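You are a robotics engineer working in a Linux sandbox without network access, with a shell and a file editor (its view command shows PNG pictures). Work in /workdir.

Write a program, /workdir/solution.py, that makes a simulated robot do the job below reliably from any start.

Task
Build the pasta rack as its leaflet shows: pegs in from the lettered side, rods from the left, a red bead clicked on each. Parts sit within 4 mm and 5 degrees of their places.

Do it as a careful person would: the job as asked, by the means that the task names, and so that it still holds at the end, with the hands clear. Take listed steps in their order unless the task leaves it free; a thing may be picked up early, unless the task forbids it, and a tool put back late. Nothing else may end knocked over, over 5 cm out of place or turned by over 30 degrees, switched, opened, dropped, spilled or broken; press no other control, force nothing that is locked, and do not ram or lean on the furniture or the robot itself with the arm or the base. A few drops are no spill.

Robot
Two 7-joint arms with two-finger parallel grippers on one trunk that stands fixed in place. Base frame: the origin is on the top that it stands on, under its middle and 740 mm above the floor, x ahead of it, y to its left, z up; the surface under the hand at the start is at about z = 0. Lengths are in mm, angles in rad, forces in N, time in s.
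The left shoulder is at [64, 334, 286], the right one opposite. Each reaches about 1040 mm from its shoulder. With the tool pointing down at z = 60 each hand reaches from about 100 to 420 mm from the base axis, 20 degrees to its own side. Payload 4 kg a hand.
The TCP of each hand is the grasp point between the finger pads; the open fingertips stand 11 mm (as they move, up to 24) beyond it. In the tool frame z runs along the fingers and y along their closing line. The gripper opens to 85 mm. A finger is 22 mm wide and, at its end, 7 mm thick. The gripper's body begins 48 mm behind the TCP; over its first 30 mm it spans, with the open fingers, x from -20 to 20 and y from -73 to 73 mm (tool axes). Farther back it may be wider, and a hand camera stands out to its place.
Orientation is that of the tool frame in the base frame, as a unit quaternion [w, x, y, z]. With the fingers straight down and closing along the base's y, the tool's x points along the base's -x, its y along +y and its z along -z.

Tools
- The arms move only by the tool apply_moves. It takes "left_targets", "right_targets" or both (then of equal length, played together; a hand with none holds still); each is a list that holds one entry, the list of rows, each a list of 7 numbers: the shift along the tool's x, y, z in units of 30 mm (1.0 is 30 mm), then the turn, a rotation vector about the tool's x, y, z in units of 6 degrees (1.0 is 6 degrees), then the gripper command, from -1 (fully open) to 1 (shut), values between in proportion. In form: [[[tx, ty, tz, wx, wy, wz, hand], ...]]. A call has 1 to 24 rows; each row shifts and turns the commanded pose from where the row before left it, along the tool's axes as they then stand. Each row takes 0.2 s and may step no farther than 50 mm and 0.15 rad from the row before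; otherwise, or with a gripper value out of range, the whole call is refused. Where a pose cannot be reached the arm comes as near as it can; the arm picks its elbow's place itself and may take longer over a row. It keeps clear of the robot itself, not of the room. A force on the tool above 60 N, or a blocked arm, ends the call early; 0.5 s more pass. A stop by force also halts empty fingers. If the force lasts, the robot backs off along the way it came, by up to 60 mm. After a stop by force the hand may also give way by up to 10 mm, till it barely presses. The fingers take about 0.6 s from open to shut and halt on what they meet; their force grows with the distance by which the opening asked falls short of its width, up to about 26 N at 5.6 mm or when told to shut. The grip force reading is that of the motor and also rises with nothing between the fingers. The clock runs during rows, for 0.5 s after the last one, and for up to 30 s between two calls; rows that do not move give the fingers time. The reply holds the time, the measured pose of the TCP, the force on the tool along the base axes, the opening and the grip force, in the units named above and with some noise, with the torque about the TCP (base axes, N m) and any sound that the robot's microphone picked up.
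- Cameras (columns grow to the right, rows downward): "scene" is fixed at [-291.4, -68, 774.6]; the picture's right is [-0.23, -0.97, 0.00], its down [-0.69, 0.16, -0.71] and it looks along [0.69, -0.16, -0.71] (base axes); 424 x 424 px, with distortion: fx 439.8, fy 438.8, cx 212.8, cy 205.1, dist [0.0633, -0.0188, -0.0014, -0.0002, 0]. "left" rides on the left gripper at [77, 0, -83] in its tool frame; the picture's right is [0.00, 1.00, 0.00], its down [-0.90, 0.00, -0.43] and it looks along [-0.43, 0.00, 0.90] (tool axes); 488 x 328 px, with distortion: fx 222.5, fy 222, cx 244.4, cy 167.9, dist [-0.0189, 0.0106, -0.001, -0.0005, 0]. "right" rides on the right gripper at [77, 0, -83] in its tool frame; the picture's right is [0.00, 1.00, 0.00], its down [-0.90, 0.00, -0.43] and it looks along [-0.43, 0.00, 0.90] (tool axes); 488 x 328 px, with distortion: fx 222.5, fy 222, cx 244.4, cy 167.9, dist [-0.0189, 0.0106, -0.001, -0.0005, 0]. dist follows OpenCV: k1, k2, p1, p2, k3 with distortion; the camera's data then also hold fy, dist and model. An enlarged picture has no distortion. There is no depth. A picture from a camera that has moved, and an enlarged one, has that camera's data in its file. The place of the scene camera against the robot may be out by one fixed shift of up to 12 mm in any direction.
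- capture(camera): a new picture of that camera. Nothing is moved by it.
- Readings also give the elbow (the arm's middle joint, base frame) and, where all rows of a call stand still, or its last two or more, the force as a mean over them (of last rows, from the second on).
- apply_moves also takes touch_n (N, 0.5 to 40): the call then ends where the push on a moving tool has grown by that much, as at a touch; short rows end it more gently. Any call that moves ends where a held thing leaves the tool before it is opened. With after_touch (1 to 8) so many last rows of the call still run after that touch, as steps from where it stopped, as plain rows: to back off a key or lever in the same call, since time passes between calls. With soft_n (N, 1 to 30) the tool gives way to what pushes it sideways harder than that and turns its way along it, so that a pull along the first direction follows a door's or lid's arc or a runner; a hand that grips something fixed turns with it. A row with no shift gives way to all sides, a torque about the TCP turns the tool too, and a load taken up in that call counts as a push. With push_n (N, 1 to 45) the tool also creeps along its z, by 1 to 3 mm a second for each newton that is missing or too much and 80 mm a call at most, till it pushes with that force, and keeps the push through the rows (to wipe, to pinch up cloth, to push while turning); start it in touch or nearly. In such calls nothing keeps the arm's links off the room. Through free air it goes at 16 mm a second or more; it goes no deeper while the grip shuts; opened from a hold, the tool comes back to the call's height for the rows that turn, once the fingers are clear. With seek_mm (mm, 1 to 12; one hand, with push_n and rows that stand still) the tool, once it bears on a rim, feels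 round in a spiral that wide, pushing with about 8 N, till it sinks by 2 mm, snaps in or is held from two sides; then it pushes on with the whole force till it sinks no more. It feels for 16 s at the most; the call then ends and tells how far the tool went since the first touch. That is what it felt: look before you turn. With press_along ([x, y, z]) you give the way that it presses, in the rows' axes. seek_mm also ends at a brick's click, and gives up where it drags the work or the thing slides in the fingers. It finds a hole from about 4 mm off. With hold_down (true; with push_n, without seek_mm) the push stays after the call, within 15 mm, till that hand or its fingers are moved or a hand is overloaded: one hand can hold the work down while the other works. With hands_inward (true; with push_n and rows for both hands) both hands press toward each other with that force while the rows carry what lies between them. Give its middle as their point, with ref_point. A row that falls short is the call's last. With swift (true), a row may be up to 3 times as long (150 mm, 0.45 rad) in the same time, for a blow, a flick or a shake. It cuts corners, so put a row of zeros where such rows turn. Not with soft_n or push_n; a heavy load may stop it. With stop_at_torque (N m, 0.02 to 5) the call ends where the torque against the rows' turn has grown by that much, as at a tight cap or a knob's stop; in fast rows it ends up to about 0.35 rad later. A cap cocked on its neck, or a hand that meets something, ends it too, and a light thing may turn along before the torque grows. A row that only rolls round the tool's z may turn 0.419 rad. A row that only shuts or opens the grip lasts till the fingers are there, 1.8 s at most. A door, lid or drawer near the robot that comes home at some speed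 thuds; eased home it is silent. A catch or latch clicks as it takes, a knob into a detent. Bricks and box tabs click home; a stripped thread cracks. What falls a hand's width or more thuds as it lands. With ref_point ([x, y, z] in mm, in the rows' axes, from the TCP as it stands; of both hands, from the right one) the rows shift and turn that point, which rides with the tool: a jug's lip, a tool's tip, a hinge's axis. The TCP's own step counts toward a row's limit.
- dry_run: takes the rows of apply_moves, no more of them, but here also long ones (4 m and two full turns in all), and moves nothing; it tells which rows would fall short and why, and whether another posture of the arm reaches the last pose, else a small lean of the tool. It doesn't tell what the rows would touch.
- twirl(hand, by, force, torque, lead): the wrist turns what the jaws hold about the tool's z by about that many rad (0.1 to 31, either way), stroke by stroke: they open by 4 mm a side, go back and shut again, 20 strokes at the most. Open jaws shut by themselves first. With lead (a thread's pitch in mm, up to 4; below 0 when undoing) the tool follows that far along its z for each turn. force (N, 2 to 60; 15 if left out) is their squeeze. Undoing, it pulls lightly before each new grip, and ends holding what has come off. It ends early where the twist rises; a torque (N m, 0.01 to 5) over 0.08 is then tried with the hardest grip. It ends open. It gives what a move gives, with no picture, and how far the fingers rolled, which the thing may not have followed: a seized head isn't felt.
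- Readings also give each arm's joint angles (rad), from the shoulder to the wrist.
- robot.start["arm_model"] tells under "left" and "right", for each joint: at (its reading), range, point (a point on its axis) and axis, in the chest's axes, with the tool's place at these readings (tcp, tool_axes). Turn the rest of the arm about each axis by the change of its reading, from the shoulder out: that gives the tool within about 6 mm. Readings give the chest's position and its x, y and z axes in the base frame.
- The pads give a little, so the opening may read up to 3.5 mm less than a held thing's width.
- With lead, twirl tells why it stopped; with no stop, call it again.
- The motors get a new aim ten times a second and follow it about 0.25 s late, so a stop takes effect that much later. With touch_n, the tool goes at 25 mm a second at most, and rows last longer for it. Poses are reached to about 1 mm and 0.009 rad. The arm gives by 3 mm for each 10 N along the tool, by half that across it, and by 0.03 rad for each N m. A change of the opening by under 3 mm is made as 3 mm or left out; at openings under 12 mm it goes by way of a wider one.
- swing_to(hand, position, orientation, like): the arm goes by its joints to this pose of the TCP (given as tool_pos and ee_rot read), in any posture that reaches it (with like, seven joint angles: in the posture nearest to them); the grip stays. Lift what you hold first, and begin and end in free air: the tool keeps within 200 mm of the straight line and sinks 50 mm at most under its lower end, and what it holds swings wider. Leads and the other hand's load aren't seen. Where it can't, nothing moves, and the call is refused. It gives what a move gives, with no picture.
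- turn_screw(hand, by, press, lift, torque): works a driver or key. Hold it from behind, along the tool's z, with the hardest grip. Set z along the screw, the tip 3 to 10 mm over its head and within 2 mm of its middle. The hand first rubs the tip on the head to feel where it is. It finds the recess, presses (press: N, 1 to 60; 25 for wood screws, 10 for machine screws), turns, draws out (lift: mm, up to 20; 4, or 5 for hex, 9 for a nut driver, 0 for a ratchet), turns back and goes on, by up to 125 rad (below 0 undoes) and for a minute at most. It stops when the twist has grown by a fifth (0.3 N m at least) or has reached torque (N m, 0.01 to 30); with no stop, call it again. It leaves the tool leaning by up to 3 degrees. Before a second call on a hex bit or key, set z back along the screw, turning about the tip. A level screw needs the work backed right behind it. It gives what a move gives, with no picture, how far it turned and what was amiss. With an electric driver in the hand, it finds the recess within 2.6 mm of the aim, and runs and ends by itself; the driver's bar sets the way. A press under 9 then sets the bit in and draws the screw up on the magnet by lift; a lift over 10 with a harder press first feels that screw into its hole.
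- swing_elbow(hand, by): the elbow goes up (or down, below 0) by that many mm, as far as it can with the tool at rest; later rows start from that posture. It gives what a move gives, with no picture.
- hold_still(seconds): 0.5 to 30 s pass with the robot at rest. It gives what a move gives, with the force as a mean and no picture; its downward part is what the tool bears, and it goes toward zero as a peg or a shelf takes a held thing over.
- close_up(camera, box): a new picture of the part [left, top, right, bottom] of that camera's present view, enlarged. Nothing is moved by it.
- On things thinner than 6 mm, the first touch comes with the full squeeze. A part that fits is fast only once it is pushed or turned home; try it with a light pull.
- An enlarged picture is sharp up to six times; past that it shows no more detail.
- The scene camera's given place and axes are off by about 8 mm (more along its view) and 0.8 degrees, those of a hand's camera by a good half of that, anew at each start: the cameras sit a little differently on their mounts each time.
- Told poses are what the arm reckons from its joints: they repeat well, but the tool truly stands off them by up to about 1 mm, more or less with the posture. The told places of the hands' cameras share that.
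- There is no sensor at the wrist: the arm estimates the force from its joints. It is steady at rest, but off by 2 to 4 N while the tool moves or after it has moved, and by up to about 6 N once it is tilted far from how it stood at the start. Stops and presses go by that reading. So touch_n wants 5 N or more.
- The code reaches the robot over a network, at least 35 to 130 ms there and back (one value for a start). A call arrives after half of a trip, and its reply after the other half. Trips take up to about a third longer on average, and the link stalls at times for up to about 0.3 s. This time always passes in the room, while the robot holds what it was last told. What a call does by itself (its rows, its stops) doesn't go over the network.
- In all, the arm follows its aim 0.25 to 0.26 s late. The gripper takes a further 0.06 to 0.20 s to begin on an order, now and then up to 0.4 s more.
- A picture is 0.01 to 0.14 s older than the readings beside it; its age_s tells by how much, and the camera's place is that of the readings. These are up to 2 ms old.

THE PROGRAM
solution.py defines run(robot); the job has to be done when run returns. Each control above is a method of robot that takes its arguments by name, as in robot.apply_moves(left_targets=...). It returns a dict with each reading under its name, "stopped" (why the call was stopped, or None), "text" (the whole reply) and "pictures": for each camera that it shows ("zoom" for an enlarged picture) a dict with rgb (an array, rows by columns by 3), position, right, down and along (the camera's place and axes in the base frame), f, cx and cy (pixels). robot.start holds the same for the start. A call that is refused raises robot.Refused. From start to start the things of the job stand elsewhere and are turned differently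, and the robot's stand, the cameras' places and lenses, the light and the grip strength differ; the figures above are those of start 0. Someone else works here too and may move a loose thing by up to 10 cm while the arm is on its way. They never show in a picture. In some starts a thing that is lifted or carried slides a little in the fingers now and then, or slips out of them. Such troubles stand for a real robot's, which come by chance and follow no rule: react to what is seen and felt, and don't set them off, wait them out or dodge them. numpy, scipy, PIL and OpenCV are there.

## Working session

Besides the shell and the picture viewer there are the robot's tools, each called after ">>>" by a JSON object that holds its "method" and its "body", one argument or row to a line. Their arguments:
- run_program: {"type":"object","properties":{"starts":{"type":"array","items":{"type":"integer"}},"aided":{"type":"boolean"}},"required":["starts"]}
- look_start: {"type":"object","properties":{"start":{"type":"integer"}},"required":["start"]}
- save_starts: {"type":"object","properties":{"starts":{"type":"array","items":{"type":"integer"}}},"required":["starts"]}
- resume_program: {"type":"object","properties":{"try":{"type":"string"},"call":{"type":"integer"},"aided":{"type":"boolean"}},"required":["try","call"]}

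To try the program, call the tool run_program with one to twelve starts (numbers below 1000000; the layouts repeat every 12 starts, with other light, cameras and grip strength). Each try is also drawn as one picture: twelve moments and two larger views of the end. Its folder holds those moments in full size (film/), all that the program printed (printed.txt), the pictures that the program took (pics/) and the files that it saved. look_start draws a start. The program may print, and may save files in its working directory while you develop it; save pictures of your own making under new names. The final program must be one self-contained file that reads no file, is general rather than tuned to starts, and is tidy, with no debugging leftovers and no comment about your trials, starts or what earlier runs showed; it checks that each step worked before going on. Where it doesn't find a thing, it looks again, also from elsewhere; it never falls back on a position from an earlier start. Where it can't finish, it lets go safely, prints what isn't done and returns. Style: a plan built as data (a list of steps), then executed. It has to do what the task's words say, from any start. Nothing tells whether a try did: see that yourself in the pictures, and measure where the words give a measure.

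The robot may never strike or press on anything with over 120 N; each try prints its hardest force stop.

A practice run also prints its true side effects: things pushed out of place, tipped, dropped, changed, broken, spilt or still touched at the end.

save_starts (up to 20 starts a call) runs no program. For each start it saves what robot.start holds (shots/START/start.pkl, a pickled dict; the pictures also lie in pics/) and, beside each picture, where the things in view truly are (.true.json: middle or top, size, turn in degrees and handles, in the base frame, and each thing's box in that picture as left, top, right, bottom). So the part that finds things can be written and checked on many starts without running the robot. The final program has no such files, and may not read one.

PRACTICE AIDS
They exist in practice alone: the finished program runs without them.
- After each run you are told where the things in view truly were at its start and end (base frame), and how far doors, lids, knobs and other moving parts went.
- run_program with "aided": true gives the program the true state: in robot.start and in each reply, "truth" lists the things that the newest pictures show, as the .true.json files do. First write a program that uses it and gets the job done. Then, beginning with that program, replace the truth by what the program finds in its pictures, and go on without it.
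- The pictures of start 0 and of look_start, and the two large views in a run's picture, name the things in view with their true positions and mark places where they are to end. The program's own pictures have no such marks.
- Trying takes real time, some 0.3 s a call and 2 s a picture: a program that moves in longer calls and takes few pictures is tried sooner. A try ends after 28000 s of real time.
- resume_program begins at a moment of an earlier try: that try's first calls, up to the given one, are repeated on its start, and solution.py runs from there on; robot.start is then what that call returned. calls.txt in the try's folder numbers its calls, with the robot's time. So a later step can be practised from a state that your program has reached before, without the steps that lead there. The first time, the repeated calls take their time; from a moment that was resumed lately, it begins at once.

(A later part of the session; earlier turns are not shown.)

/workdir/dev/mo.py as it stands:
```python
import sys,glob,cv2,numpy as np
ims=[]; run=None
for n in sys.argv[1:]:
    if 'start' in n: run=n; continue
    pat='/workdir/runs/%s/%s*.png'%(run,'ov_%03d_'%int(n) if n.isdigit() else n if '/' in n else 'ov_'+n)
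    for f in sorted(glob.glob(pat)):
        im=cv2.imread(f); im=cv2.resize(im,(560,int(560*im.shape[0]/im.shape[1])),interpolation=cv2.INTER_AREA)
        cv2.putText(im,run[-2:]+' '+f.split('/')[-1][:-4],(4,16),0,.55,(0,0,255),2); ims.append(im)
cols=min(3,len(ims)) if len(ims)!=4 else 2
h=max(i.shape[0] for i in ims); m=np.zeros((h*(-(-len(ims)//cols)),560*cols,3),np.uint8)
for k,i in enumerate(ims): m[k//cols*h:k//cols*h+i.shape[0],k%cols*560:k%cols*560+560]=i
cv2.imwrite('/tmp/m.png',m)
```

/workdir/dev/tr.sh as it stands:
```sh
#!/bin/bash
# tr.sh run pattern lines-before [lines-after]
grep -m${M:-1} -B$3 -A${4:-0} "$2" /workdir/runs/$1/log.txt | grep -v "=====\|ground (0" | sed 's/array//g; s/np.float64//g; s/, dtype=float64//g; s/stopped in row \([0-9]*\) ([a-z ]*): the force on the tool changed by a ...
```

>>> {"method": "run_program", "body": {
  "starts": [1,3,5,6,8,10]
}}

```text
start 1: the program ran to its end; ended at 1516 s after 1185 calls; force stops 0; side effects: none; picture: runs/041_start1/film.png
truly, at the start (base frame, mm): rack foot middle [321.0, 212.0, 27.0], turned 2.0 degrees; rack post middle [595.0, -193.0, 9.0], turned 117.0 degrees; cross bar middle [394.0, -129.0, 22.0], turned -3.0 degrees; locking peg middle [237.0, -266.0, 8.0], turned -107.0 degrees; rack post middle [465.0, -157.0, 9.0], turned 84.0 degrees; cross bar middle [191.0, -44.0, 22.0], turned 96.0 degrees; locking peg middle [380.0, -276.0, 8.0], turned -114.0 degrees; drying rod middle [199.0, 485.0, 19.0], turned -9.0 degrees; drying rod middle [245.0, 478.0, 19.0], turned -9.0 degrees; drying rod middle [290.0, 471.0, 19.0], turned -9.0 degrees; drying rod middle [335.0, 463.0, 19.0], turned -9.0 degrees; drying rod middle [381.0, 456.0, 19.0],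 turned -9.0 degrees; end bead middle [154.0, 76.0, 11.0], turned -164.0 degrees; end bead middle [134.0, -102.0, 11.0], turned 157.0 degrees; end bead middle [267.0, -115.0, 11.0], turned -62.0 degrees; end bead middle [141.0, -166.0, 11.0], turned -160.0 degrees
truly, at the end (base frame, mm): rack foot middle [453.0, 122.0, 27.0], turned -106.0 degrees; rack post middle [420.0, 12.0, 135.0], turned 74.0 degrees; cross bar middle [466.0, -404.0, 22.0], turned -63.0 degrees; locking peg middle [331.0, -316.0, 8.0], turned -167.0 degrees; rack post middle [485.0, 233.0, 135.0], turned 74.0 degrees; cross bar middle [286.0, -180.0, 22.0], turned 97.0 degrees; locking peg middle [305.0, -12.0, 8.0], turned 149.0 degrees; drying rod middle [199.0, 485.0, 19.0], turned -9.0 degrees; drying rod middle [245.0, 478.0, 19.0], turned -9.0 degrees; drying rod middle [290.0, 471.0, 19.0], turned -9.0 degrees; drying rod middle [335.0, 463.0, 19.0], turned -9.0 degrees; drying rod middle [381.0, 456.0, 19.0], turned -9.0 degrees; end bead middle [154.0, 76.0, 11.0], turned -164.0 degrees; end bead middle [134.0, -102.0, 11.0], turned 157.0 degrees; end bead middle [268.0, -115.0, 11.0], turned -62.0 degrees; end bead middle [141.0, -166.0, 11.0], turned -160.0 degrees
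foot: a part slipped out of the fingers (test)
right post: a part slipped out of the fingers (test)
left peg: left peg does not go into the foot
left peg: a part slipped out of the fingers (test)
left peg: left peg does not go into the foot
left peg: left peg does not go into the foot
left peg: a part slipped out of the fingers (test)
left peg: left peg does not go into the foot
left peg: left peg does not go into the foot
left peg: left peg does not go into the foot
Not done: left peg, right peg, left cross bar, right cross bar, rod 1, rod 2, rod 3, rod 4, rod 5, bead 1, bead 2, bead 3, bead 4, bead 5, last look
t=1516 calls 1178 cpu 331

start 3: the program ran to its end; ended at 1655 s after 1205 calls; force stops 0; side effects: none; picture: runs/041_start3/film.png
truly, at the start (base frame, mm): rack foot middle [286.0, 207.0, 27.0], turned 19.0 degrees; rack post middle [543.0, -147.0, 9.0], turned 108.0 degrees; cross bar middle [385.0, -182.0, 22.0], turned 4.0 degrees; locking peg middle [308.0, -264.0, 8.0], turned -77.0 degrees; rack post middle [450.0, -240.0, 9.0], turned 88.0 degrees; cross bar middle [323.0, -126.0, 22.0], turned 0.0 degrees; locking peg middle [270.0, -336.0, 8.0], turned -123.0 degrees; drying rod middle [229.0, 479.0, 19.0], turned 2.0 degrees; drying rod middle [275.0, 481.0, 19.0], turned 2.0 degrees; drying rod middle [321.0, 483.0, 19.0], turned 2.0 degrees; drying rod middle [367.0, 485.0, 19.0], turned 2.0 degrees; drying rod middle [413.0, 487.0, 19.0], turned 2.0 degrees; end bead middle [222.0, -37.0, 11.0], turned -134.0 degrees; end bead middle [197.0, -118.0, 11.0], turned -104.0 degrees; end bead middle [276.0, -103.0, 11.0], turned -155.0 degrees; end bead middle [107.0, -162.0, 11.0], turned 143.0 degrees
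truly, at the end (base frame, mm): rack foot middle [390.0, 147.0, 27.0], turned -90.0 degrees; rack post middle [390.0, 261.0, 135.0], turned 90.0 degrees; cross bar middle [389.0, 32.0, 254.0], turned -91.0 degrees; locking peg middle [378.0, 261.0, 39.0], turned -88.0 degrees; rack post middle [389.0, 32.0, 135.0], turned 90.0 degrees; cross bar middle [390.0, 260.0, 254.0], turned -91.0 degrees; locking peg middle [376.0, 32.0, 39.0], turned -92.0 degrees; drying rod middle [434.0, 147.0, 262.0], turned 0.0 degrees; drying rod middle [346.0, 148.0, 262.0], turned 0.0 degrees; drying rod middle [477.0, 146.0, 262.0], turned 0.0 degrees; drying rod middle [302.0, 151.0, 262.0], turned 0.0 degrees; drying rod middle [389.0, 150.0, 262.0], turned 0.0 degrees; end bead middle [301.0, 8.0, 262.0], turned 180.0 degrees; end bead middle [388.0, 7.0, 262.0], turned 180.0 degrees; end bead middle [346.0, 5.0, 262.0], turned 180.0 degrees; end bead middle [476.0, 3.0, 262.0], turned 180.0 degrees
left peg: the foot is not where it was
left cross bar: a part slipped out of the fingers
left cross bar: a part slipped out of the fingers (test)
bead 1: a part slipped out of the fingers (test)
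bead 5: the right arm was stopped on its way: stopped (right hand): the held thing left the tool; the commanded pose is now the measured one
bead 5: a part slipped out of the fingers (test)
The rack is built.
t=1655 calls 1203 cpu 262

start 5: the program ran to its end; ended at 2094 s after 1319 calls; force stops 0; side effects: none; picture: runs/041_start5/film.png
truly, at the start (base frame, mm): rack foot middle [284.0, 451.0, 27.0], turned 3.0 degrees; rack post middle [604.0, 25.0, 9.0], turned 52.0 degrees; cross bar middle [331.0, 246.0, 22.0], turned 20.0 degrees; locking peg middle [260.0, -4.0, 8.0], turned -124.0 degrees; rack post middle [398.0, 4.0, 9.0], turned 79.0 degrees; cross bar middle [453.0, -228.0, 22.0], turned 86.0 degrees; locking peg middle [245.0, -162.0, 8.0], turned -111.0 degrees; drying rod middle [199.0, 764.0, 19.0], turned -22.0 degrees; drying rod middle [242.0, 747.0, 19.0], turned -22.0 degrees; drying rod middle [285.0, 730.0, 19.0], turned -22.0 degrees; drying rod middle [328.0, 713.0, 19.0], turned -22.0 degrees; drying rod middle [371.0, 697.0, 19.0], turned -22.0 degrees; end bead middle [249.0, 234.0, 11.0], turned 134.0 degrees; end bead middle [244.0, 116.0, 11.0], turned -106.0 degrees; end bead middle [198.0, 87.0, 11.0], turned -75.0 degrees; leaflet middle [577.0, 377.0, 133.0], turned -94.0 degrees
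truly, at the end (base frame, mm): rack foot middle [358.0, 326.0, 27.0], turned -78.0 degrees; rack post middle [335.0, 437.0, 135.0], turned 102.0 degrees; cross bar middle [335.0, 436.0, 254.0], turned 101.0 degrees; locking peg middle [323.0, 436.0, 39.0], turned -79.0 degrees; rack post middle [381.0, 213.0, 135.0], turned 102.0 degrees; cross bar middle [381.0, 213.0, 254.0], turned -79.0 degrees; locking peg middle [368.0, 210.0, 39.0], turned -77.0 degrees; drying rod middle [401.0, 335.0, 262.0], turned 12.0 degrees; drying rod middle [314.0, 318.0, 262.0], turned 12.0 degrees; drying rod middle [358.0, 326.0, 262.0], turned 12.0 degrees; drying rod middle [443.0, 344.0, 262.0], turned 12.0 degrees; drying rod middle [271.0, 309.0, 262.0], turned 12.0 degrees; end bead middle [472.0, 204.0, 262.0], turned 12.0 degrees; end bead middle [387.0, 186.0, 262.0], turned 11.0 degrees; end bead middle [430.0, 195.0, 262.0], turned 11.0 degrees; leaflet middle [577.0, 377.0, 133.0], turned -94.0 degrees
foot: a part slipped out of the fingers (test)
rod 2: a part slipped out of the fingers (test)
rod 5: a part slipped out of the fingers (test)
The rack is built.
t=2094 calls 1318 cpu 353

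start 6: the program ran to its end; ended at 2928 s after 2018 calls; force stops 0; side effects: pr bead4 on the floor; picture: runs/041_start6/film.png
truly, at the start (base frame, mm): rack foot middle [206.0, 55.0, 27.0], turned 108.0 degrees; rack post middle [492.0, -290.0, 9.0], turned 91.0 degrees; cross bar middle [583.0, -330.0, 22.0], turned 164.0 degrees; locking peg middle [359.0, -301.0, 8.0], turned -77.0 degrees; rack post middle [445.0, -300.0, 9.0], turned 90.0 degrees; cross bar middle [375.0, -143.0, 22.0], turned -12.0 degrees; locking peg middle [366.0, -399.0, 8.0], turned -113.0 degrees; drying rod middle [152.0, 410.0, 19.0], turned 5.0 degrees; drying rod middle [197.0, 414.0, 19.0], turned 5.0 degrees; drying rod middle [243.0, 418.0, 19.0], turned 5.0 degrees; drying rod middle [289.0, 422.0, 19.0], turned 5.0 degrees; drying rod middle [335.0, 426.0, 19.0], turned 5.0 degrees; end bead middle [255.0, -172.0, 11.0], turned -137.0 degrees; end bead middle [187.0, -147.0, 11.0], turned -73.0 degrees; end bead middle [124.0, -201.0, 11.0], turned 60.0 degrees; end bead middle [228.0, -318.0, 11.0], turned -8.0 degrees
truly, at the end (base frame, mm): rack foot middle [371.0, -13.0, 27.0], turned -93.0 degrees; rack post middle [377.0, 101.0, 135.0], turned 87.0 degrees; cross bar middle [364.0, -127.0, 254.0], turned 86.0 degrees; locking peg middle [365.0, 103.0, 39.0], turned -93.0 degrees; rack post middle [364.0, -127.0, 135.0], turned -94.0 degrees; cross bar middle [377.0, 100.0, 254.0], turned 87.0 degrees; locking peg middle [351.0, -126.0, 39.0], turned -95.0 degrees; drying rod middle [459.0, -7.0, 262.0], turned -3.0 degrees; drying rod middle [370.0, -12.0, 262.0], turned 177.0 degrees; drying rod middle [414.0, -14.0, 262.0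], turned -3.0 degrees; drying rod middle [327.0, -10.0, 262.0], turned 177.0 degrees; drying rod middle [283.0, -7.0, 262.0], turned 176.0 degrees; end bead middle [275.0, -150.0, 262.0], turned 177.0 degrees; end bead middle [406.0, -157.0, 262.0], turned -3.0 degrees; end bead middle [319.0, -153.0, 262.0], turned -3.0 degrees; end bead middle [363.0, -155.0, 262.0], turned 177.0 degrees
foot: the fingers did not get hold of the foot
left post: a part slipped out of the fingers (test)
left post: the right arm was stopped on its way: stopped (right hand): the held thing left the tool; the commanded pose is now the measured one
right cross bar: a part slipped out of the fingers (test)
bead 2: the right arm was stopped on its way: stopped (right hand): the held thing left the tool; the commanded pose is now the measured one
bead 2: a part slipped out of the fingers (test)
bead 3: a part slipped out of the fingers (test)
bead 3: a part slipped out of the fingers (test)
bead 4: a part slipped out of the fingers (test)
bead 4: a part slipped out of the fingers (test)
bead 5: no bead is to be found
bead 5: no bead is to be found
bead 5: no bead is to be found
bead 5: no bead is to be found
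bead 5: no bead is to be found
bead 5: no bead is to be found
bead 5: no bead is to be found
bead 5: no bead is to be found
Not done: bead 5, last look
t=2928 calls 2016 cpu 406

start 8: the program ran to its end; ended at 1527 s after 1052 calls; force stops 0; side effects: none; picture: runs/041_start8/film.png
truly, at the start (base frame, mm): rack foot middle [244.0, 258.0, 27.0], turned -95.0 degrees; rack post middle [548.0, -122.0, 9.0], turned 64.0 degrees; cross bar middle [422.0, 229.0, 22.0], turned 159.0 degrees; locking peg middle [348.0, -133.0, 8.0], turned -77.0 degrees; rack post middle [426.0, -58.0, 9.0], turned 90.0 degrees; cross bar middle [167.0, -139.0, 22.0], turned 27.0 degrees; locking peg middle [404.0, -233.0, 8.0], turned -61.0 degrees; drying rod middle [178.0, 594.0, 19.0], turned 16.0 degrees; drying rod middle [222.0, 607.0, 19.0], turned 16.0 degrees; drying rod middle [266.0, 619.0, 19.0], turned 16.0 degrees; drying rod middle [310.0, 632.0, 19.0], turned 16.0 degrees; drying rod middle [355.0, 645.0, 19.0], turned 16.0 degrees; end bead middle [257.0, 62.0, 11.0], turned -104.0 degrees; end bead middle [64.0, 108.0, 11.0], turned 113.0 degrees; end bead middle [173.0, 34.0, 11.0], turned -102.0 degrees; end bead middle [260.0, -91.0, 11.0], turned -71.0 degrees
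truly, at the end (base frame, mm): rack foot middle [312.0, 264.0, 27.0], turned -108.0 degrees; rack post middle [347.0, 375.0, 135.0], turned 72.0 degrees; cross bar middle [347.0, 376.0, 254.0], turned 71.0 degrees; locking peg middle [335.0, 378.0, 39.0], turned -109.0 degrees; rack post middle [277.0, 154.0, 135.0], turned 72.0 degrees; cross bar middle [277.0, 154.0, 254.0], turned 73.0 degrees; locking peg middle [265.0, 159.0, 39.0], turned -108.0 degrees; drying rod middle [401.0, 392.0, 261.0], turned -26.0 degrees; drying rod middle [210.0, 593.0, 24.0], turned 9.0 degrees; drying rod middle [317.0, 280.0, 262.0], turned -18.0 degrees; drying rod middle [233.0, 308.0, 262.0], turned -18.0 degrees; drying rod middle [275.0, 293.0, 262.0], turned -18.0 degrees; end bead middle [257.0, 62.0, 11.0], turned -104.0 degrees; end bead middle [64.0, 108.0, 11.0], turned 113.0 degrees; end bead middle [173.0, 34.0, 11.0], turned -102.0 degrees; end bead middle [260.0, -91.0, 11.0], turned -71.0 degrees
left post: the foot is not where it was
rod 2: a part slipped out of the fingers (test)
rod 4: rod 4 does not go into the right cross bar
rod 4: rod 4 does not go into the right cross bar
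rod 4: rod 4 is not where it was
rod 4: rod 4 is not where it was
rod 4: rod 4 is not where it was
rod 4: rod 4 is not where it was
rod 4: rod 4 is not where it was
rod 4: rod 4 is not where it was
Not done: rod 4, rod 5, bead 1, bead 2, bead 3, bead 4, bead 5, last look
t=1526 calls 1051 cpu 278

start 10: the program ran to its end; ended at 2627 s after 1556 calls; force stops 0; side effects: none; picture: runs/041_start10/film.png
truly, at the start (base frame, mm): rack foot middle [283.0, 58.0, 27.0], turned -94.0 degrees; rack post middle [521.0, -237.0, 9.0], turned 92.0 degrees; cross bar middle [393.0, -183.0, 22.0], turned 2.0 degrees; locking peg middle [249.0, -380.0, 8.0], turned -95.0 degrees; rack post middle [460.0, -289.0, 9.0], turned 92.0 degrees; cross bar middle [334.0, -255.0, 22.0], turned -6.0 degrees; locking peg middle [324.0, -465.0, 8.0], turned -72.0 degrees; drying rod middle [257.0, 393.0, 19.0], turned 0.0 degrees; drying rod middle [303.0, 392.0, 19.0], turned 0.0 degrees; drying rod middle [349.0, 392.0, 19.0], turned 0.0 degrees; drying rod middle [395.0, 392.0, 19.0], turned 0.0 degrees; drying rod middle [441.0, 392.0, 19.0], turned 0.0 degrees; end bead middle [257.0, -128.0, 11.0], turned -57.0 degrees; end bead middle [88.0, -181.0, 11.0], turned -26.0 degrees; end bead middle [146.0, -208.0, 11.0], turned -114.0 degrees; end bead middle [142.0, -350.0, 11.0], turned -123.0 degrees
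truly, at the end (base frame, mm): rack foot middle [292.0, 46.0, 27.0], turned -98.0 degrees; rack post middle [277.0, -67.0, 135.0], turned -98.0 degrees; cross bar middle [307.0, 158.0, 254.0], turned 82.0 degrees; locking peg middle [294.0, 162.0, 39.0], turned -96.0 degrees; rack post middle [307.0, 159.0, 135.0], turned 83.0 degrees; cross bar middle [277.0, -67.0, 254.0], turned -98.0 degrees; locking peg middle [264.0, -66.0, 39.0], turned 83.0 degrees; drying rod middle [335.0, 40.0, 262.0], turned -7.0 degrees; drying rod middle [292.0, 47.0, 262.0], turned 172.0 degrees; drying rod middle [379.0, 34.0, 262.0], turned -7.0 degrees; drying rod middle [206.0, 62.0, 262.0], turned 172.0 degrees; drying rod middle [249.0, 53.0, 262.0], turned 172.0 degrees; end bead middle [187.0, -79.0, 262.0], turned -8.0 degrees; end bead middle [230.0, -89.0, 262.0], turned -7.0 degrees
right peg: a part slipped out of the fingers (test)
right peg: no peg can be brought to its seat
right peg: a part slipped out of the fingers (test)
right peg: a part slipped out of the fingers (test)
bead 2: a part slipped out of the fingers (test)
bead 2: a part slipped out of the fingers (test)
bead 5: no bead can be brought to its seat
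bead 5: a part slipped out of the fingers (test)
bead 5: a part slipped out of the fingers (test)
The rack is built.
t=2627 calls 1552 cpu 680
```

```bash
cd /workdir; grep -n -E "STEP|DROP|TROUBLE|orient|fetch|move |sink|inside" runs/041_start1/log.txt | cut -c1-200 | sed -n 1,70p
```

```text
2:#0 STEP look at the table survey 0.0
8:#95 orient foot [array([0.34, 0.33, 0.3 , 0.4 , 0.42, 0.41, 0.39]), array([0.02, 0.08, 0.04, 0.11, 0.07])]
20:#95 orient post [array([], dtype=float64), array([0.24])]
21:#95 orient bar [array([0.35]), array([0.1])]
22:#95 orient bar [array([0.44, 0.68, 0.46]), array([0.13])]
23:#95 orient post [array([], dtype=float64), array([], dtype=float64)]
24:#101 orient post [array([0.22]), array([0.74])]
30:#101 orient bead [array([], dtype=float64), array([0.17, 0.11])]
31:#101 orient bead [array([], dtype=float64), array([0.06, 0.08, 0.13])]
32:#101 orient bead [array([], dtype=float64), array([0.09, 0.13, 0.14, 0.15])]
33:#101 orient bead [array([], dtype=float64), array([0.1 , 0.19, 0.2 , 0.15, 0.12, 0.06])]
34:#101 orient bead [array([], dtype=float64), array([0.07, 0.1 ])]
38:#101 STEP foot stand 222.0
45:#101 move ('bar', 'right', 0, array([ 394., -131.,   21.]), array([ 465., -405.,   21.]))
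54:#120 move ('bar', 'left', 0, array([191., -46.,  22.]), array([ 285., -180.,   22.]))
61:#138 DROP bar [ 285.8 -180.2  109.7]
62:#141 TROUBLE a part slipped out of the fingers (test)
64:#149 orient bar [array([], dtype=float64), array([], dtype=float64)]
65:#153 orient bar [array([0.8]), array([0.18])]
67:#153 STEP foot stand 340.7
68:#153 move ('foot', 'left', 0, array([321., 211.,  27.]), array([360., 120.,  27.]))
81:#192 STEP left post sink 410.4
82:#192 fetch left post ('left', 47, array([ 17.,  -0., 139.]), array([ 465., -159.,    9.]))
90:#213 sink 0.1 t=445.1 pos [326.8 210.9 159.4] F [-1.9  3.4  1.6] open 30.0 37.4 | stopped in row 14 (left hand): the force on the tool changed by as much as was asked; the commanded pose now lies o
94:#216 STEP right post sink 447.9
95:#216 fetch right post ('right', 38, array([18., -0., 82.]), array([ 593., -195.,    9.]))
101:#230 DROP post [ 580.1 -165.3   97.7]
102:#233 TROUBLE a part slipped out of the fingers (test)
104:#241 orient post [array([], dtype=float64), array([], dtype=float64)]
105:#246 orient post [array([0.17]), array([0.49])]
110:#248 STEP right post sink 499.9
111:#248 fetch right post ('right', 47, array([ 17.,  -0., 139.]), array([ 588., -196.,    9.]))
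122:#276 sink 0.4 t=549.3 pos [405.9  -4.7 159. ] F [ 0.8 -1.1  0.9] open 30.0 37.5 | stopped in row 14 (right hand): the force on the tool changed by as much as was asked; the commanded pose now lies
126:#279 STEP left peg thread 551.6
127:#279 fetch left peg ('left', 27, array([ 16.,  13., -21.]), array([ 380., -278.,    8.]))
139:#308 inside [12.   10.99 43.01]
142:#310 inside [23.99 11.88 42.12]
149:#322 inside [12.   11.51 42.49]
152:#324 inside [24.51 11.82 42.18]
159:#335 inside [12.   -0.06 54.06]
166:#345 inside [12.   11.16 42.84]
169:#347 inside [24.16 11.51 42.49]
176:#359 inside [12.  11.2 42.8]
179:#361 inside [24.2   6.58 47.42]
186:#373 inside [12.    6.15 47.85]
189:#375 inside [19.15 11.27 42.73]
196:#387 inside [12.   -0.42 54.42]
203:#399 inside [12.   -0.52 54.52]
205:#401 TROUBLE left peg does not go into the foot
217:#425 STEP left peg thread 696.7
218:#425 fetch left peg ('right', 27, array([ 19.,   7., -21.]), array([ 376., -315.,    8.]))
224:#439 DROP peg [ 371.5 -279.5   98.1]
225:#442 TROUBLE a part slipped out of the fingers (test)
233:#454 STEP left peg thread 737.7
234:#454 fetch left peg ('right', 27, array([ 19.,   7., -21.]), array([ 375., -328.,    8.]))
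247:#482 inside [12.   12.21 41.79]
250:#484 inside [25.21 12.09 41.91]
257:#493 inside [12.   12.08 41.92]
260:#495 inside [25.08 12.07 41.93]
267:#507 inside [12.   9.1 44.9]
270:#509 inside [22.1  12.04 41.96]
277:#521 inside [12.   -0.19 54.19]
284:#531 inside [12.    0.02 53.98]
291:#543 inside [12.   11.83 42.17]
294:#545 inside [24.83 12.58 41.42]
301:#555 inside [12.    6.14 47.86]
304:#557 inside [19.14 12.52 41.48]
311:#567 inside [12.    0.32 53.68]
313:#569 TROUBLE left peg does not go into the foot
323:#591 STEP left peg thread 867.6
```

```bash
cd /workdir; W=150 dev/tr.sh 041_start8 "STEP rod 4 thread" 0 75
```

```text
#593 STEP rod 4 thread 956.2
#593 fetch rod 4 ('left', 55, ([ 11., 9., 114.]), ([177., 593., 18.]))
#599 measure rod sup 0.90 0.82 n 121 [-0.14 -0.67 0. 0. 0. -0.17] 
#603 grip t=970.5 pos [173.4 604.6 31.8] F [ 2.2 -1.1 -1.9] open 9.6 44.2 
#605 lifted t=972.9 pos [173.3 604.4 102.2] F [ 1.7 0.9 -2.6] open 9.6 43.8 
#606 held rod sup 0.94 0.80 n 76 [-0.07 0.17 -0.03 -0.22 -4.12 0.13] WIDE
#608 measure foot sup 0.86 0.68 n 388 [-0.85 0.11 -0. 0. 0. -0.04] 
#610 measure bar sup 0.95 0.80 n 186 [ 0.27 -0.51 -0.45 0.14 -0.62 -0.18] 
#611 held rod sup 0.96 0.97 n 150 [ 0.12 -0.1 0.04 0.28 3.91 -0.17] WIDE
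#619 aside bar sup 0.90 0.81 n 313 [ 1.68 -0.32 0.99 -0.12 -0.32 -0.01] 
#619 own rod sup 0.92 0.86 n 175 [-0.78 0.16 -2.16 -0.01 0.54 0.01] 
#619 aside rod sup 0.92 0.86 n 175 [-0.78 0.16 -2.16 -0.01 0.54 0.01] 
#619 tip shift [-2.29 -1.33 1.27]
#621 pushed t=996.8 pos [292.7 563.6 272.5] F [ 2.6 -0.4 -0.5] open 9.6 44.0 
#622 measure bar sup 0.98 0.96 n 172 [ 3.28 -1.09 -0.23 0.19 -0.12 -1.1 ] 
#622 inside [ 12. 9.09 112.91]
#623 pushed t=998.3 pos [293.6 551.1 272.3] F [ 2.9 -0.1 -0.3] open 9.6 43.7 
#624 measure bar sup 0.98 0.89 n 182 [ 3.21 -0.79 -0.38 0.11 -0.11 -1.06] 
#624 inside [ 22.09 21.81 100.19]
#625 pushed t=1001.3 pos [294.8 509. 272.3] F [ 0.7 -0.4 -1.2] open 9.6 43.4 
#626 measure bar sup 0.96 0.91 n 196 [ 3.31 -0.78 -0.39 0.17 0.01 -1.05] 
#626 inside [63.81 63.86 58.14]
#627 pushed t=1004.2 pos [296.2 467.4 272.5] F [ 1.9 -0.5 -0.9] open 9.6 43.7 
#628 measure bar sup 0.98 0.95 n 192 [ 3.05 -0.9 -0.3 0.15 0.1 -1.05] 
#628 inside [105.86 105.62 16.38]
#629 pushed t=1006.0 pos [296.9 450.9 272.5] F [ 0.9 -0.4 -0.8] open 9.6 43.8 
#630 measure bar sup 0.96 0.81 n 181 [ 3.1 -0.77 -0.26 0.09 0.17 -1.02] 
#630 inside [122. 122.19 -0.19]
#633 measure rod sup 0.96 0.92 n 112 [-0.19 0.12 -2.37 0.11 0.49 -0. ] 
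#633 seated rod 4 (True, ([-1.58, 0.45, -2.36, 0.11, 0.49, -0. ]), ([-1.87, 0.53, 1.53, -0.06, 0.54, -0. ]))
#633 STEP rod 4 feed 1008.7
#640 measure rod sup 0.86 0.74 n 63 [ 0. 0.4 4.11 -2.08 0. 0. ] WIDE
#643 grip t=1022.0 pos [306.4 363.4 280.4] F [ 1.7 -0.7 -0.7] open 9.9 44.3 
#645 measure bar sup 0.96 0.93 n 301 [ 1.1 0.09 -0. 0.1 -0.67 -1.11] 
#646 held rod sup 0.94 0.88 n 72 [-0.64 0.33 -0.26 -0.33 -8.53 0.27] WIDE
#653 aside bar sup 0.95 0.89 n 285 [ 2.89 -0.47 1. -0.18 -0.51 -0.09] 
#653 own rod sup 0.66 0.53 n 103 [ 0.22 0.68 1.99 -0.05 -0.43 0.04] 
#653 aside rod sup 0.66 0.53 n 103 [ 0.22 0.68 1.99 -0.05 -0.43 0.04] 
#653 tip shift [ 1.38 -0.73 -1.78]
#655 pushed t=1040.7 pos [314.8 251.8 279.1] F [ 3.3 1. -2.3] open 9.6 43.3 
#656 measure bar sup 0.98 0.97 n 282 [ 4.7 -0.01 0.11 0.19 -0.03 -1.44] 
#656 inside [12. 8.2 30.88]
#657 pushed t=1042.3 pos [317.1 241.9 279.9] F [2.5 7.2 1.5] open 9.6 43.7 
#658 measure bar sup 0.97 0.96 n 285 [13.28 1.04 0.35 -0.22 2.09 -2.89] WIDE
#660 measure bar sup 0.97 0.94 n 303 [ 1.67 -0.06 0.06 0.18 -0.68 -2.99] WIDE
#661 measure foot sup 0.93 0.78 n 67 [ 3.42 -1.72 -0. 0. 0. -1.1 ] 
#663 measure bar sup 0.99 0.98 n 288 [ 0.34 -0.53 -0.04 0.16 -0.61 -1.75] 
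#664 held rod sup 0.98 0.98 n 70 [-3.19 -0.53 -0.86 0.03 -0.38 0.06] 
#668 aside bar sup 0.97 0.92 n 288 [ 1.93 -0.02 0.78 -0.12 -0.33 -0.18] 
#668 own rod sup 0.80 0.69 n 110 [ 0.27 0.26 2.06 -0.11 -1.44 0.08] 
#668 aside rod sup 0.80 0.69 n 110 [ 0.27 0.26 2.06 -0.11 -1.44 0.08] 
#668 tip shift [ 1.52 -0.33 -2.57]
#673 pushed t=1057.9 pos [316.9 248.8 281.7] F [ 3.1 2.2 -2.7] open 9.6 43.7 
#674 measure bar sup 0.98 0.94 n 278 [ 4.8 -0.76 0.21 0.22 0.35 -2.06] 
#674 inside [12. 7.29 31.2 ]
#675 pushed t=1059.5 pos [319.3 238. 283.5] F [4.5 9. 2.1] open 9.6 44.0 
#676 measure bar sup 0.97 0.96 n 280 [14.12 0.3 0.21 -0.21 2.28 -3.27] WIDE
#678 measure bar sup 0.96 0.89 n 301 [ 1.14 -0.71 0.17 0.15 -0.68 -3.19] WIDE
#679 measure foot sup 0.94 0.89 n 55 [ 1.87 -0.73 -0. 0. 0. -0.73] 
#681 measure bar sup 0.98 0.96 n 291 [ 2.24 -0.53 0.05 0.18 -0.38 -2.22] 
#681 held rod sup 0.99 0.98 n 31 [-0.41 -0.13 -0.1 0.1 -0.05 -0.05] 
#684 pushed t=1067.8 pos [318.3 246. 280.4] F [ 3.9 2.8 -1.1] open 9.6 43.4 
#685 measure bar sup 0.97 0.94 n 276 [ 6.19 -0.64 0.22 0.19 0.46 -2.63] 
#685 inside [12. 7.03 29.64]
#686 pushed t=1069.3 pos [319.7 235.2 281.5] F [3.8 7.4 1.5] open 9.6 44.2 
#687 measure bar sup 0.96 0.94 n 285 [15.89 0.68 0.57 -0.53 2.56 -2.88] WIDE
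#689 measure bar sup 0.96 0.92 n 303 [ 1.18 -0.14 -0.05 0.08 -0.67 -3.14] WIDE
#690 measure foot sup 0.94 0.91 n 55 [ 1.92 -0.66 -0. 0. 0. -0.7 ] 
#692 measure bar sup 0.99 0.98 n 288 [ 1.86 -0.95 -0.12 0.2 -0.48 -2.25] 
#692 held rod sup 0.98 0.97 n 31 [-0.5 -0.16 -0.13 0.13 -0.07 -0.06] 
#697 pushed t=1079.1 pos [320.6 247.1 284. ] F [ 5.4 6.4 -1.2] open 9.6 43.9 
#698 measure bar sup 0.97 0.95 n 275 [ 8.01 -1.05 0.47 0.3 0.42 -2.62] 
#698 inside [12. 2.43 32.42]
#700 measure bar sup 0.98 0.95 n 293 [ 0.87 -0.68 0.03 0.23 -0.82 -2.93] 
```

```bash
cd /workdir; python dev/mo.py 041_start8 640 646 653 658 664 668; cp /tmp/m.png /tmp/m1.png; grep -h "orient post" runs/03[4-9]*/log.txt runs/041*/log.txt | sed 's/array//g; s/, dtype=float64//g; s/#[0-9]* orient post//' | tr -d '()' | sort | uniq | tr '\n' ';' | cut -c1-3500
```

```text
 [[0.04, 0.21], [0.3 , 0.19]]; [[0.06, 0.05], [0.46]]; [[0.1 , 0.22], [0.07, 0.22, 0.11]]; [[0.1 , 0.22], [0.07, 0.22]]; [[0.11], [0.66]]; [[0.11], []]; [[0.13], [0.29, 0.22, 0.3 ]]; [[0.13], [0.54]]; [[0.13], []]; [[0.14], [0.07]]; [[0.14], [0.62]]; [[0.14], []]; [[0.15, 0.13, 0.19, 0.35], [0.24, 0.76]]; [[0.15, 0.19], [0.55, 0.59]]; [[0.15], [0.24]]; [[0.15], [0.54]]; [[0.15], [0.58]]; [[0.15], [0.68]]; [[0.15], [0.7]]; [[0.16, 0.17, 0.34], [0.3 , 0.81]]; [[0.16, 0.17], [0.28]]; [[0.16], [0.36]]; [[0.16], [0.38, 0.62]]; [[0.16], [0.42]]; [[0.16], [0.51]]; [[0.16], [0.54]]; [[0.16], [0.59]]; [[0.16], [0.66]]; [[0.16], [0.67]]; [[0.16], []]; [[0.17, 0.14, 0.2 ], [0.21]]; [[0.17, 0.21], [0.55]]; [[0.17], [0.49]]; [[0.17], [0.55]]; [[0.17], [0.63]]; [[0.17], [0.7]]; [[0.17], []]; [[0.18, 0.17], [0.21]]; [[0.18], [0.28]]; [[0.18], [0.34, 0.73]]; [[0.18], [0.66]]; [[0.18], [0.72]]; [[0.18], []]; [[0.19], [0.46]]; [[0.19], [0.48]]; [[0.19], [0.64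]]; [[0.19], [0.66]]; [[0.19], [0.69]]; [[0.19], [0.71]]; [[0.19], [0.72]]; [[0.19], []]; [[0.1], [0.54]]; [[0.21, 0.48], [0.28, 0.05, 0.03]]; [[0.21], [0.28, 0.05]]; [[0.21], [0.3 , 0.47, 0.66]]; [[0.21], [0.39]]; [[0.21], [0.42]]; [[0.21], [0.7]]; [[0.21], []]; [[0.22, 0.17], []]; [[0.22, 0.2 , 0.17], [0.6]]; [[0.22, 0.54], [0.39, 0.06, 0.04]]; [[0.22], [0.39, 0.06]]; [[0.22], [0.43, 0.5 ]]; [[0.22], [0.44, 0.28, 0.53]]; [[0.22], [0.74]]; [[0.22], []]; [[0.23, 0.19, 0.21], [0.21, 0.23, 0.08, 0.09, 0.09]]; [[0.23, 0.19, 0.21], [0.21, 0.23, 0.08, 0.09]]; [[0.23, 0.19], [0.21, 0.23, 0.08]]; [[0.23, 0.2 , 0.24], [0.31, 0.37]]; [[0.23], [0.21, 0.23]]; [[0.23], [0.26, 0.52, 0.49]]; [[0.23], [0.48, 0.49]]; [[0.23], [0.73]]; [[0.24, 0.2 ], [0.32]]; [[0.24], [0.62]]; [[0.24], [0.68]]; [[0.25, 0.22, 0.27, 0.19], [0.32, 0.36, 0.59]]; [[0.25], []]; [[0.26, 0.2 ], [0.61]]; [[0.26], [0.78]]; [[0.27, 0.3 ], [0.56]]; [[0.27], [0.4]]; [[0.27], [0.79]]; [[0.27], [0.81]]; [[0.29, 0.34], [0.78]]; [[0.29, 0.49], [0.36, 0.04, 0.03]]; [[0.29], [0.35]]; [[0.29], [0.36, 0.04]]; [[0.29], [0.52]]; [[0.29], []]; [[0.2], [0.48, 0.36, 0.6 ]]; [[0.2], [0.49]]; [[0.2], [0.65]]; [[0.2], [0.69]]; [[0.2], [0.73]]; [[0.2], [0.75]]; [[0.3 , 0.33], [0.34, 0.44]]; [[0.3 , 0.35, 0.31], [0.32, 0.47, 0.47]]; [[0.3, 0.3], [0.51]]; [[0.32], [0.45]]; [[0.36], [0.83]]; [[0.38, 0.16], [0.39, 0.6 ]]; [[0.38], [0.39]]; [[0.3], []]; [[0.41], [0.2]]; [[0.43, 0.29, 0.39, 0.29, 0.31], [0.33, 0.45, 0.45, 0.4 ]]; [[0.43, 0.29], [0.34]]; [[0.44, 0.3 , 0.33], [0.45, 0.52, 0.39]]; [[0.44], [0.45]]; [[0.45, 0.31, 0.42], [0.33, 0.46]]; [[0.45, 0.31, 0.43, 0.3 ], [0.33, 0.47, 0.45]]; [[0.45, 0.48], [0.44, 0.31]]; [[0.45], [0.45]]; [[0.46, 0.49, 0.39], [0.44, 0.33, 0.32]]; [[0.47], [0.59]]; [[0.49, 0.33], [0.47, 0.5 ]]; [[0.49, 0.52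, 0.32], [0.55, 0.61, 0.74]]; [[0.49, 0.52], [0.55, 0.63]]; [[0.49], [0.56]]; [[0.5 , 0.44, 0.55, 0.04], [0.46, 0.65, 0.42, 0.03]]; [[0.5 , 0.44, 0.55], [0.46, 0.65, 0.42]]; [[0.5 , 0.44], [0.46, 0.65]]; [[0.5], [0.46]]; [[0.63], [0.18]]; [[], [0.23, 0.2 ]]; [[], [0.24]]; [[], [0.25, 0.51]]; [[], [0.25]]; [[], [0.28, 0.18]]; [[], [0.28]]; [[], [0.29, 0.45]]; [[], [0.29]]; [[], [0.33]]; [[], [0.36]]; [[], [0.37]]; [[], [0.39]]; [[], [0.3]]; [[], [0.42, 0.29]]; [[], [0.47, 0.37]]; [[], [0.51]]; [[], [0.57, 0.42, 0.48]]; [[], [0.57]]; [[], [0.61]]; [[], [0.6]]; [[], [0.72]]; [[], [0.7]]; [[], []];
```

View /tmp/m1.png

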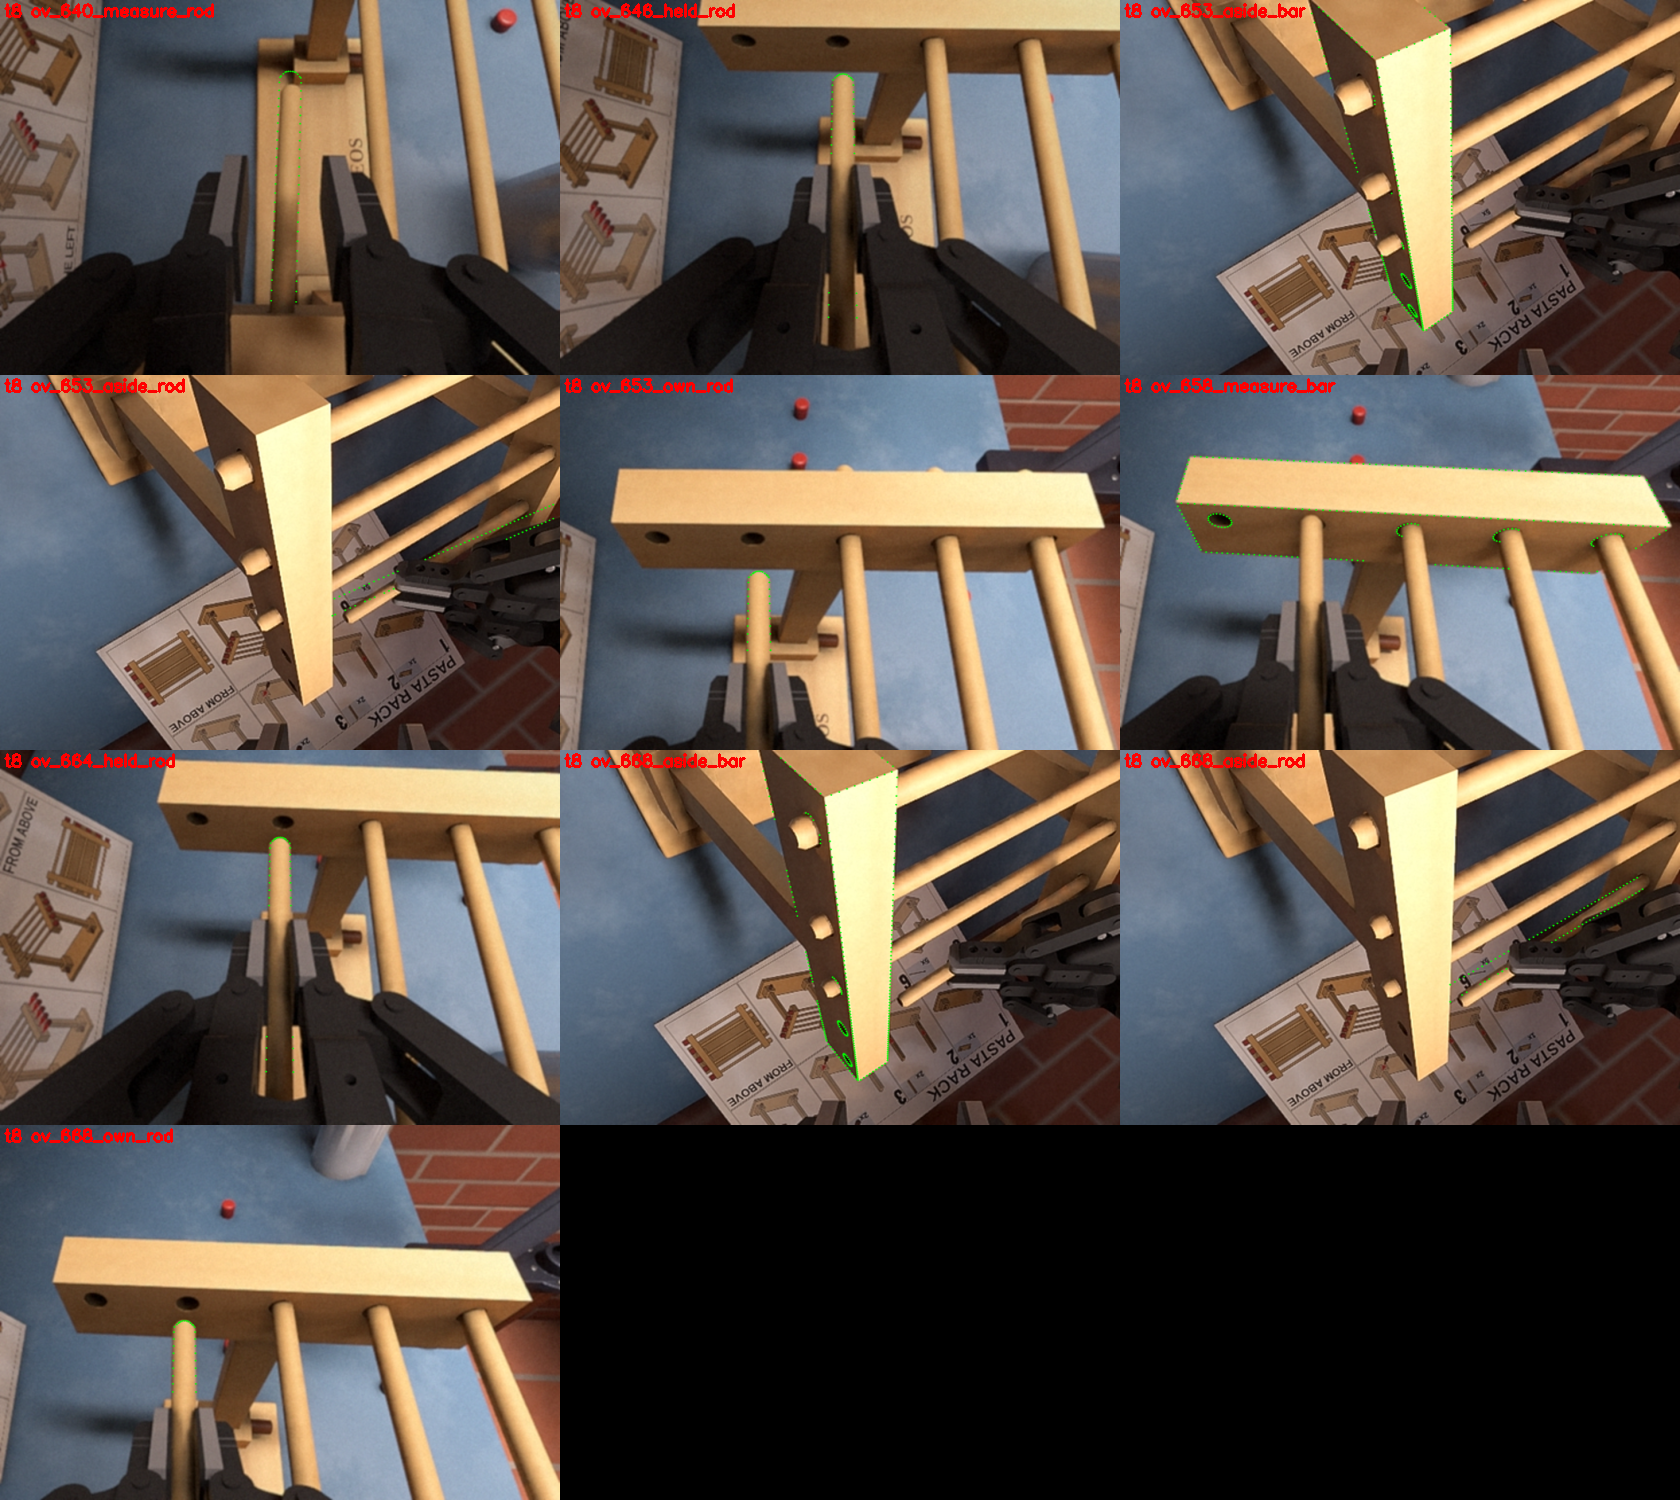

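```bash
cd /workdir; grep -n -E "TROUBLE|STEP rod 4|measure rod|seated rod 4" runs/041_start8/log.txt | tail -32 | cut -c1-170; ls runs/041_start8 | grep -E "ov_10[34]" | tr '\n' ' '; sed -n 1,60p src/b_shapes2.py | grep -n -i -E "hole|bar" | head
```

```text
619:#969 measure rod sup 0.42 0.32 n 63 [ 0.   -1.58  5.51  2.13  0.   -0.  ] 
620:#969 TROUBLE rod 4 is not where it was
622:#973 measure rod sup 0.51 0.32 n 205 [-8.18 -8.51  1.17 -1.49 -0.24 -0.17] WIDE
623:#973 seated rod 4 (False, array([-5.11,  0.  ,  0.53,  0.  ,  1.8 , -0.  ]), array([-5.45,  0.82,  4.43,  0.11,  1.87,  0.  ]))
624:#977 measure rod sup 0.92 0.82 n 206 [-7.77 -5.6   4.19 -0.73 -0.9  -0.3 ] WIDE
625:#977 seated rod 4 (True, array([-5.2 , -7.68,  4.23, -0.73, -0.9 , -0.3 ]), array([-5.54, -6.86,  8.11, -0.61, -0.83, -0.3 ]))
626:#978 measure rod sup 0.75 0.54 n 121 [-0.08  0.13 -0.24 -0.19 -0.46  0.  ] 
628:#979 measure rod sup 0.76 0.35 n 60 [-0.06  0.2  -0.01  0.09  0.11 -0.  ] 
630:#982 measure rod sup 0.88 0.75 n 145 [-6.12 -1.66 -2.64  0.05 -0.58  0.01] WIDE
637:#987 STEP rod 4 feed 1427.0
638:#993 measure rod sup 0.41 0.24 n 59 [ 0.   -0.39 -1.78  0.62  0.   -0.  ] 
639:#993 TROUBLE rod 4 is not where it was
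641:#997 measure rod sup 0.33 0.26 n 201 [-0.66  1.58 -0.05 -0.02 -0.23  0.  ] 
642:#997 seated rod 4 (False, array([-5.1 ,  0.  ,  0.77,  0.  ,  1.8 ,  0.  ]), array([-5.44,  0.82,  4.67,  0.11,  1.87,  0.  ]))
643:#1003 measure rod sup 0.77 0.67 n 200 [ 0.44  0.3   3.68 -0.26  0.8   0.  ] 
644:#1003 seated rod 4 (True, array([-1.84, -0.43,  3.7 , -0.26,  0.8 ,  0.  ]), array([-2.18,  0.38,  7.59, -0.14,  0.88,  0.  ]))
645:#1004 measure rod sup 0.72 0.57 n 131 [ 0.11  0.03  3.78 -0.07 -0.32  0.  ] 
647:#1005 measure rod sup 0.80 0.55 n 127 [ 0.2  -0.08  3.4  -0.12 -0.44  0.  ] 
649:#1009 measure rod sup 0.74 0.45 n 132 [ 0.09 -0.07  1.03 -0.1  -0.36  0.  ] 
656:#1017 STEP rod 4 feed 1474.7
657:#1024 measure rod sup 0.44 0.39 n 61 [ 0.   -1.68  1.81  2.16  0.    0.  ] WIDE
658:#1024 TROUBLE rod 4 is not where it was
660:#1028 measure rod sup 0.45 0.35 n 205 [-4.63 -4.34  0.71  0.01  0.13 -0.  ] WIDE
661:#1028 seated rod 4 (False, array([-5.09,  0.  ,  1.01, -0.  ,  1.8 ,  0.  ]), array([-5.43,  0.82,  4.91,  0.11,  1.87,  0.  ]))
662:#1032 measure rod sup 0.92 0.82 n 206 [-7.87 -5.71  4.41 -0.72 -0.81 -0.26] WIDE
663:#1032 seated rod 4 (True, array([-5.57, -7.76,  4.44, -0.72, -0.81, -0.26]), array([-5.91, -6.95,  8.32, -0.6 , -0.73, -0.26]))
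664:#1033 measure rod sup 0.73 0.48 n 120 [-0.04  0.07 -0.04 -0.15 -0.37 -0.  ] 
666:#1034 measure rod sup 0.73 0.37 n 60 [ 0.24 -0.6   0.07  0.05  0.07 -0.  ] 
668:#1037 measure rod sup 0.87 0.73 n 144 [-6.33 -1.88 -2.8   0.15 -0.45  0.03] WIDE
675:#1042 STEP rod 4 feed 1511.1
676:#1048 measure rod sup 0.43 0.32 n 59 [ 0.   -0.57 -2.31  0.91  0.   -0.  ] 
677:#1048 TROUBLE rod 4 is not where it was
ov_1032_measure_rod.png ov_1033_measure_rod.png ov_1034_measure_rod.png ov_1037_measure_rod.png ov_1041_measure_peg.png ov_1042_measure_peg.png ov_1048_measure_rod.png ov_104_held_foot.png 4:POST_LENGTH, POST_HOLE = 230.0, 20.0
5:BAR_HEIGHT, BAR_SIDE, BAR_HOLE_Z, BAR_SINK = 43.0, 14.0, 31.0, 18.0
6:BAR_HOLES = (-88.0, -44.0, 0.0, 44.0, 88.0)
17:            shape.hole(np.array([x, side * SOCKET_SIDE, PEG_Z]), side * Y, 3.6)
24:        shape.hole(np.array([0, side * 15, POST_HOLE]), side * Y, 4.2)
28:def bar_shape():
29:    shape = Shape().block((0, 0, BAR_HEIGHT / 2), (2 * BAR_SIDE, 210, BAR_HEIGHT))
30:    for y, side in itertools.product(BAR_HOLES, (-1, 1)):
31:        shape.hole(np.array([side * BAR_SIDE, y, BAR_HOLE_Z]), side * X, 5.45)
43:    """A bead along z, with its origin in the mouth of its hole."""
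```

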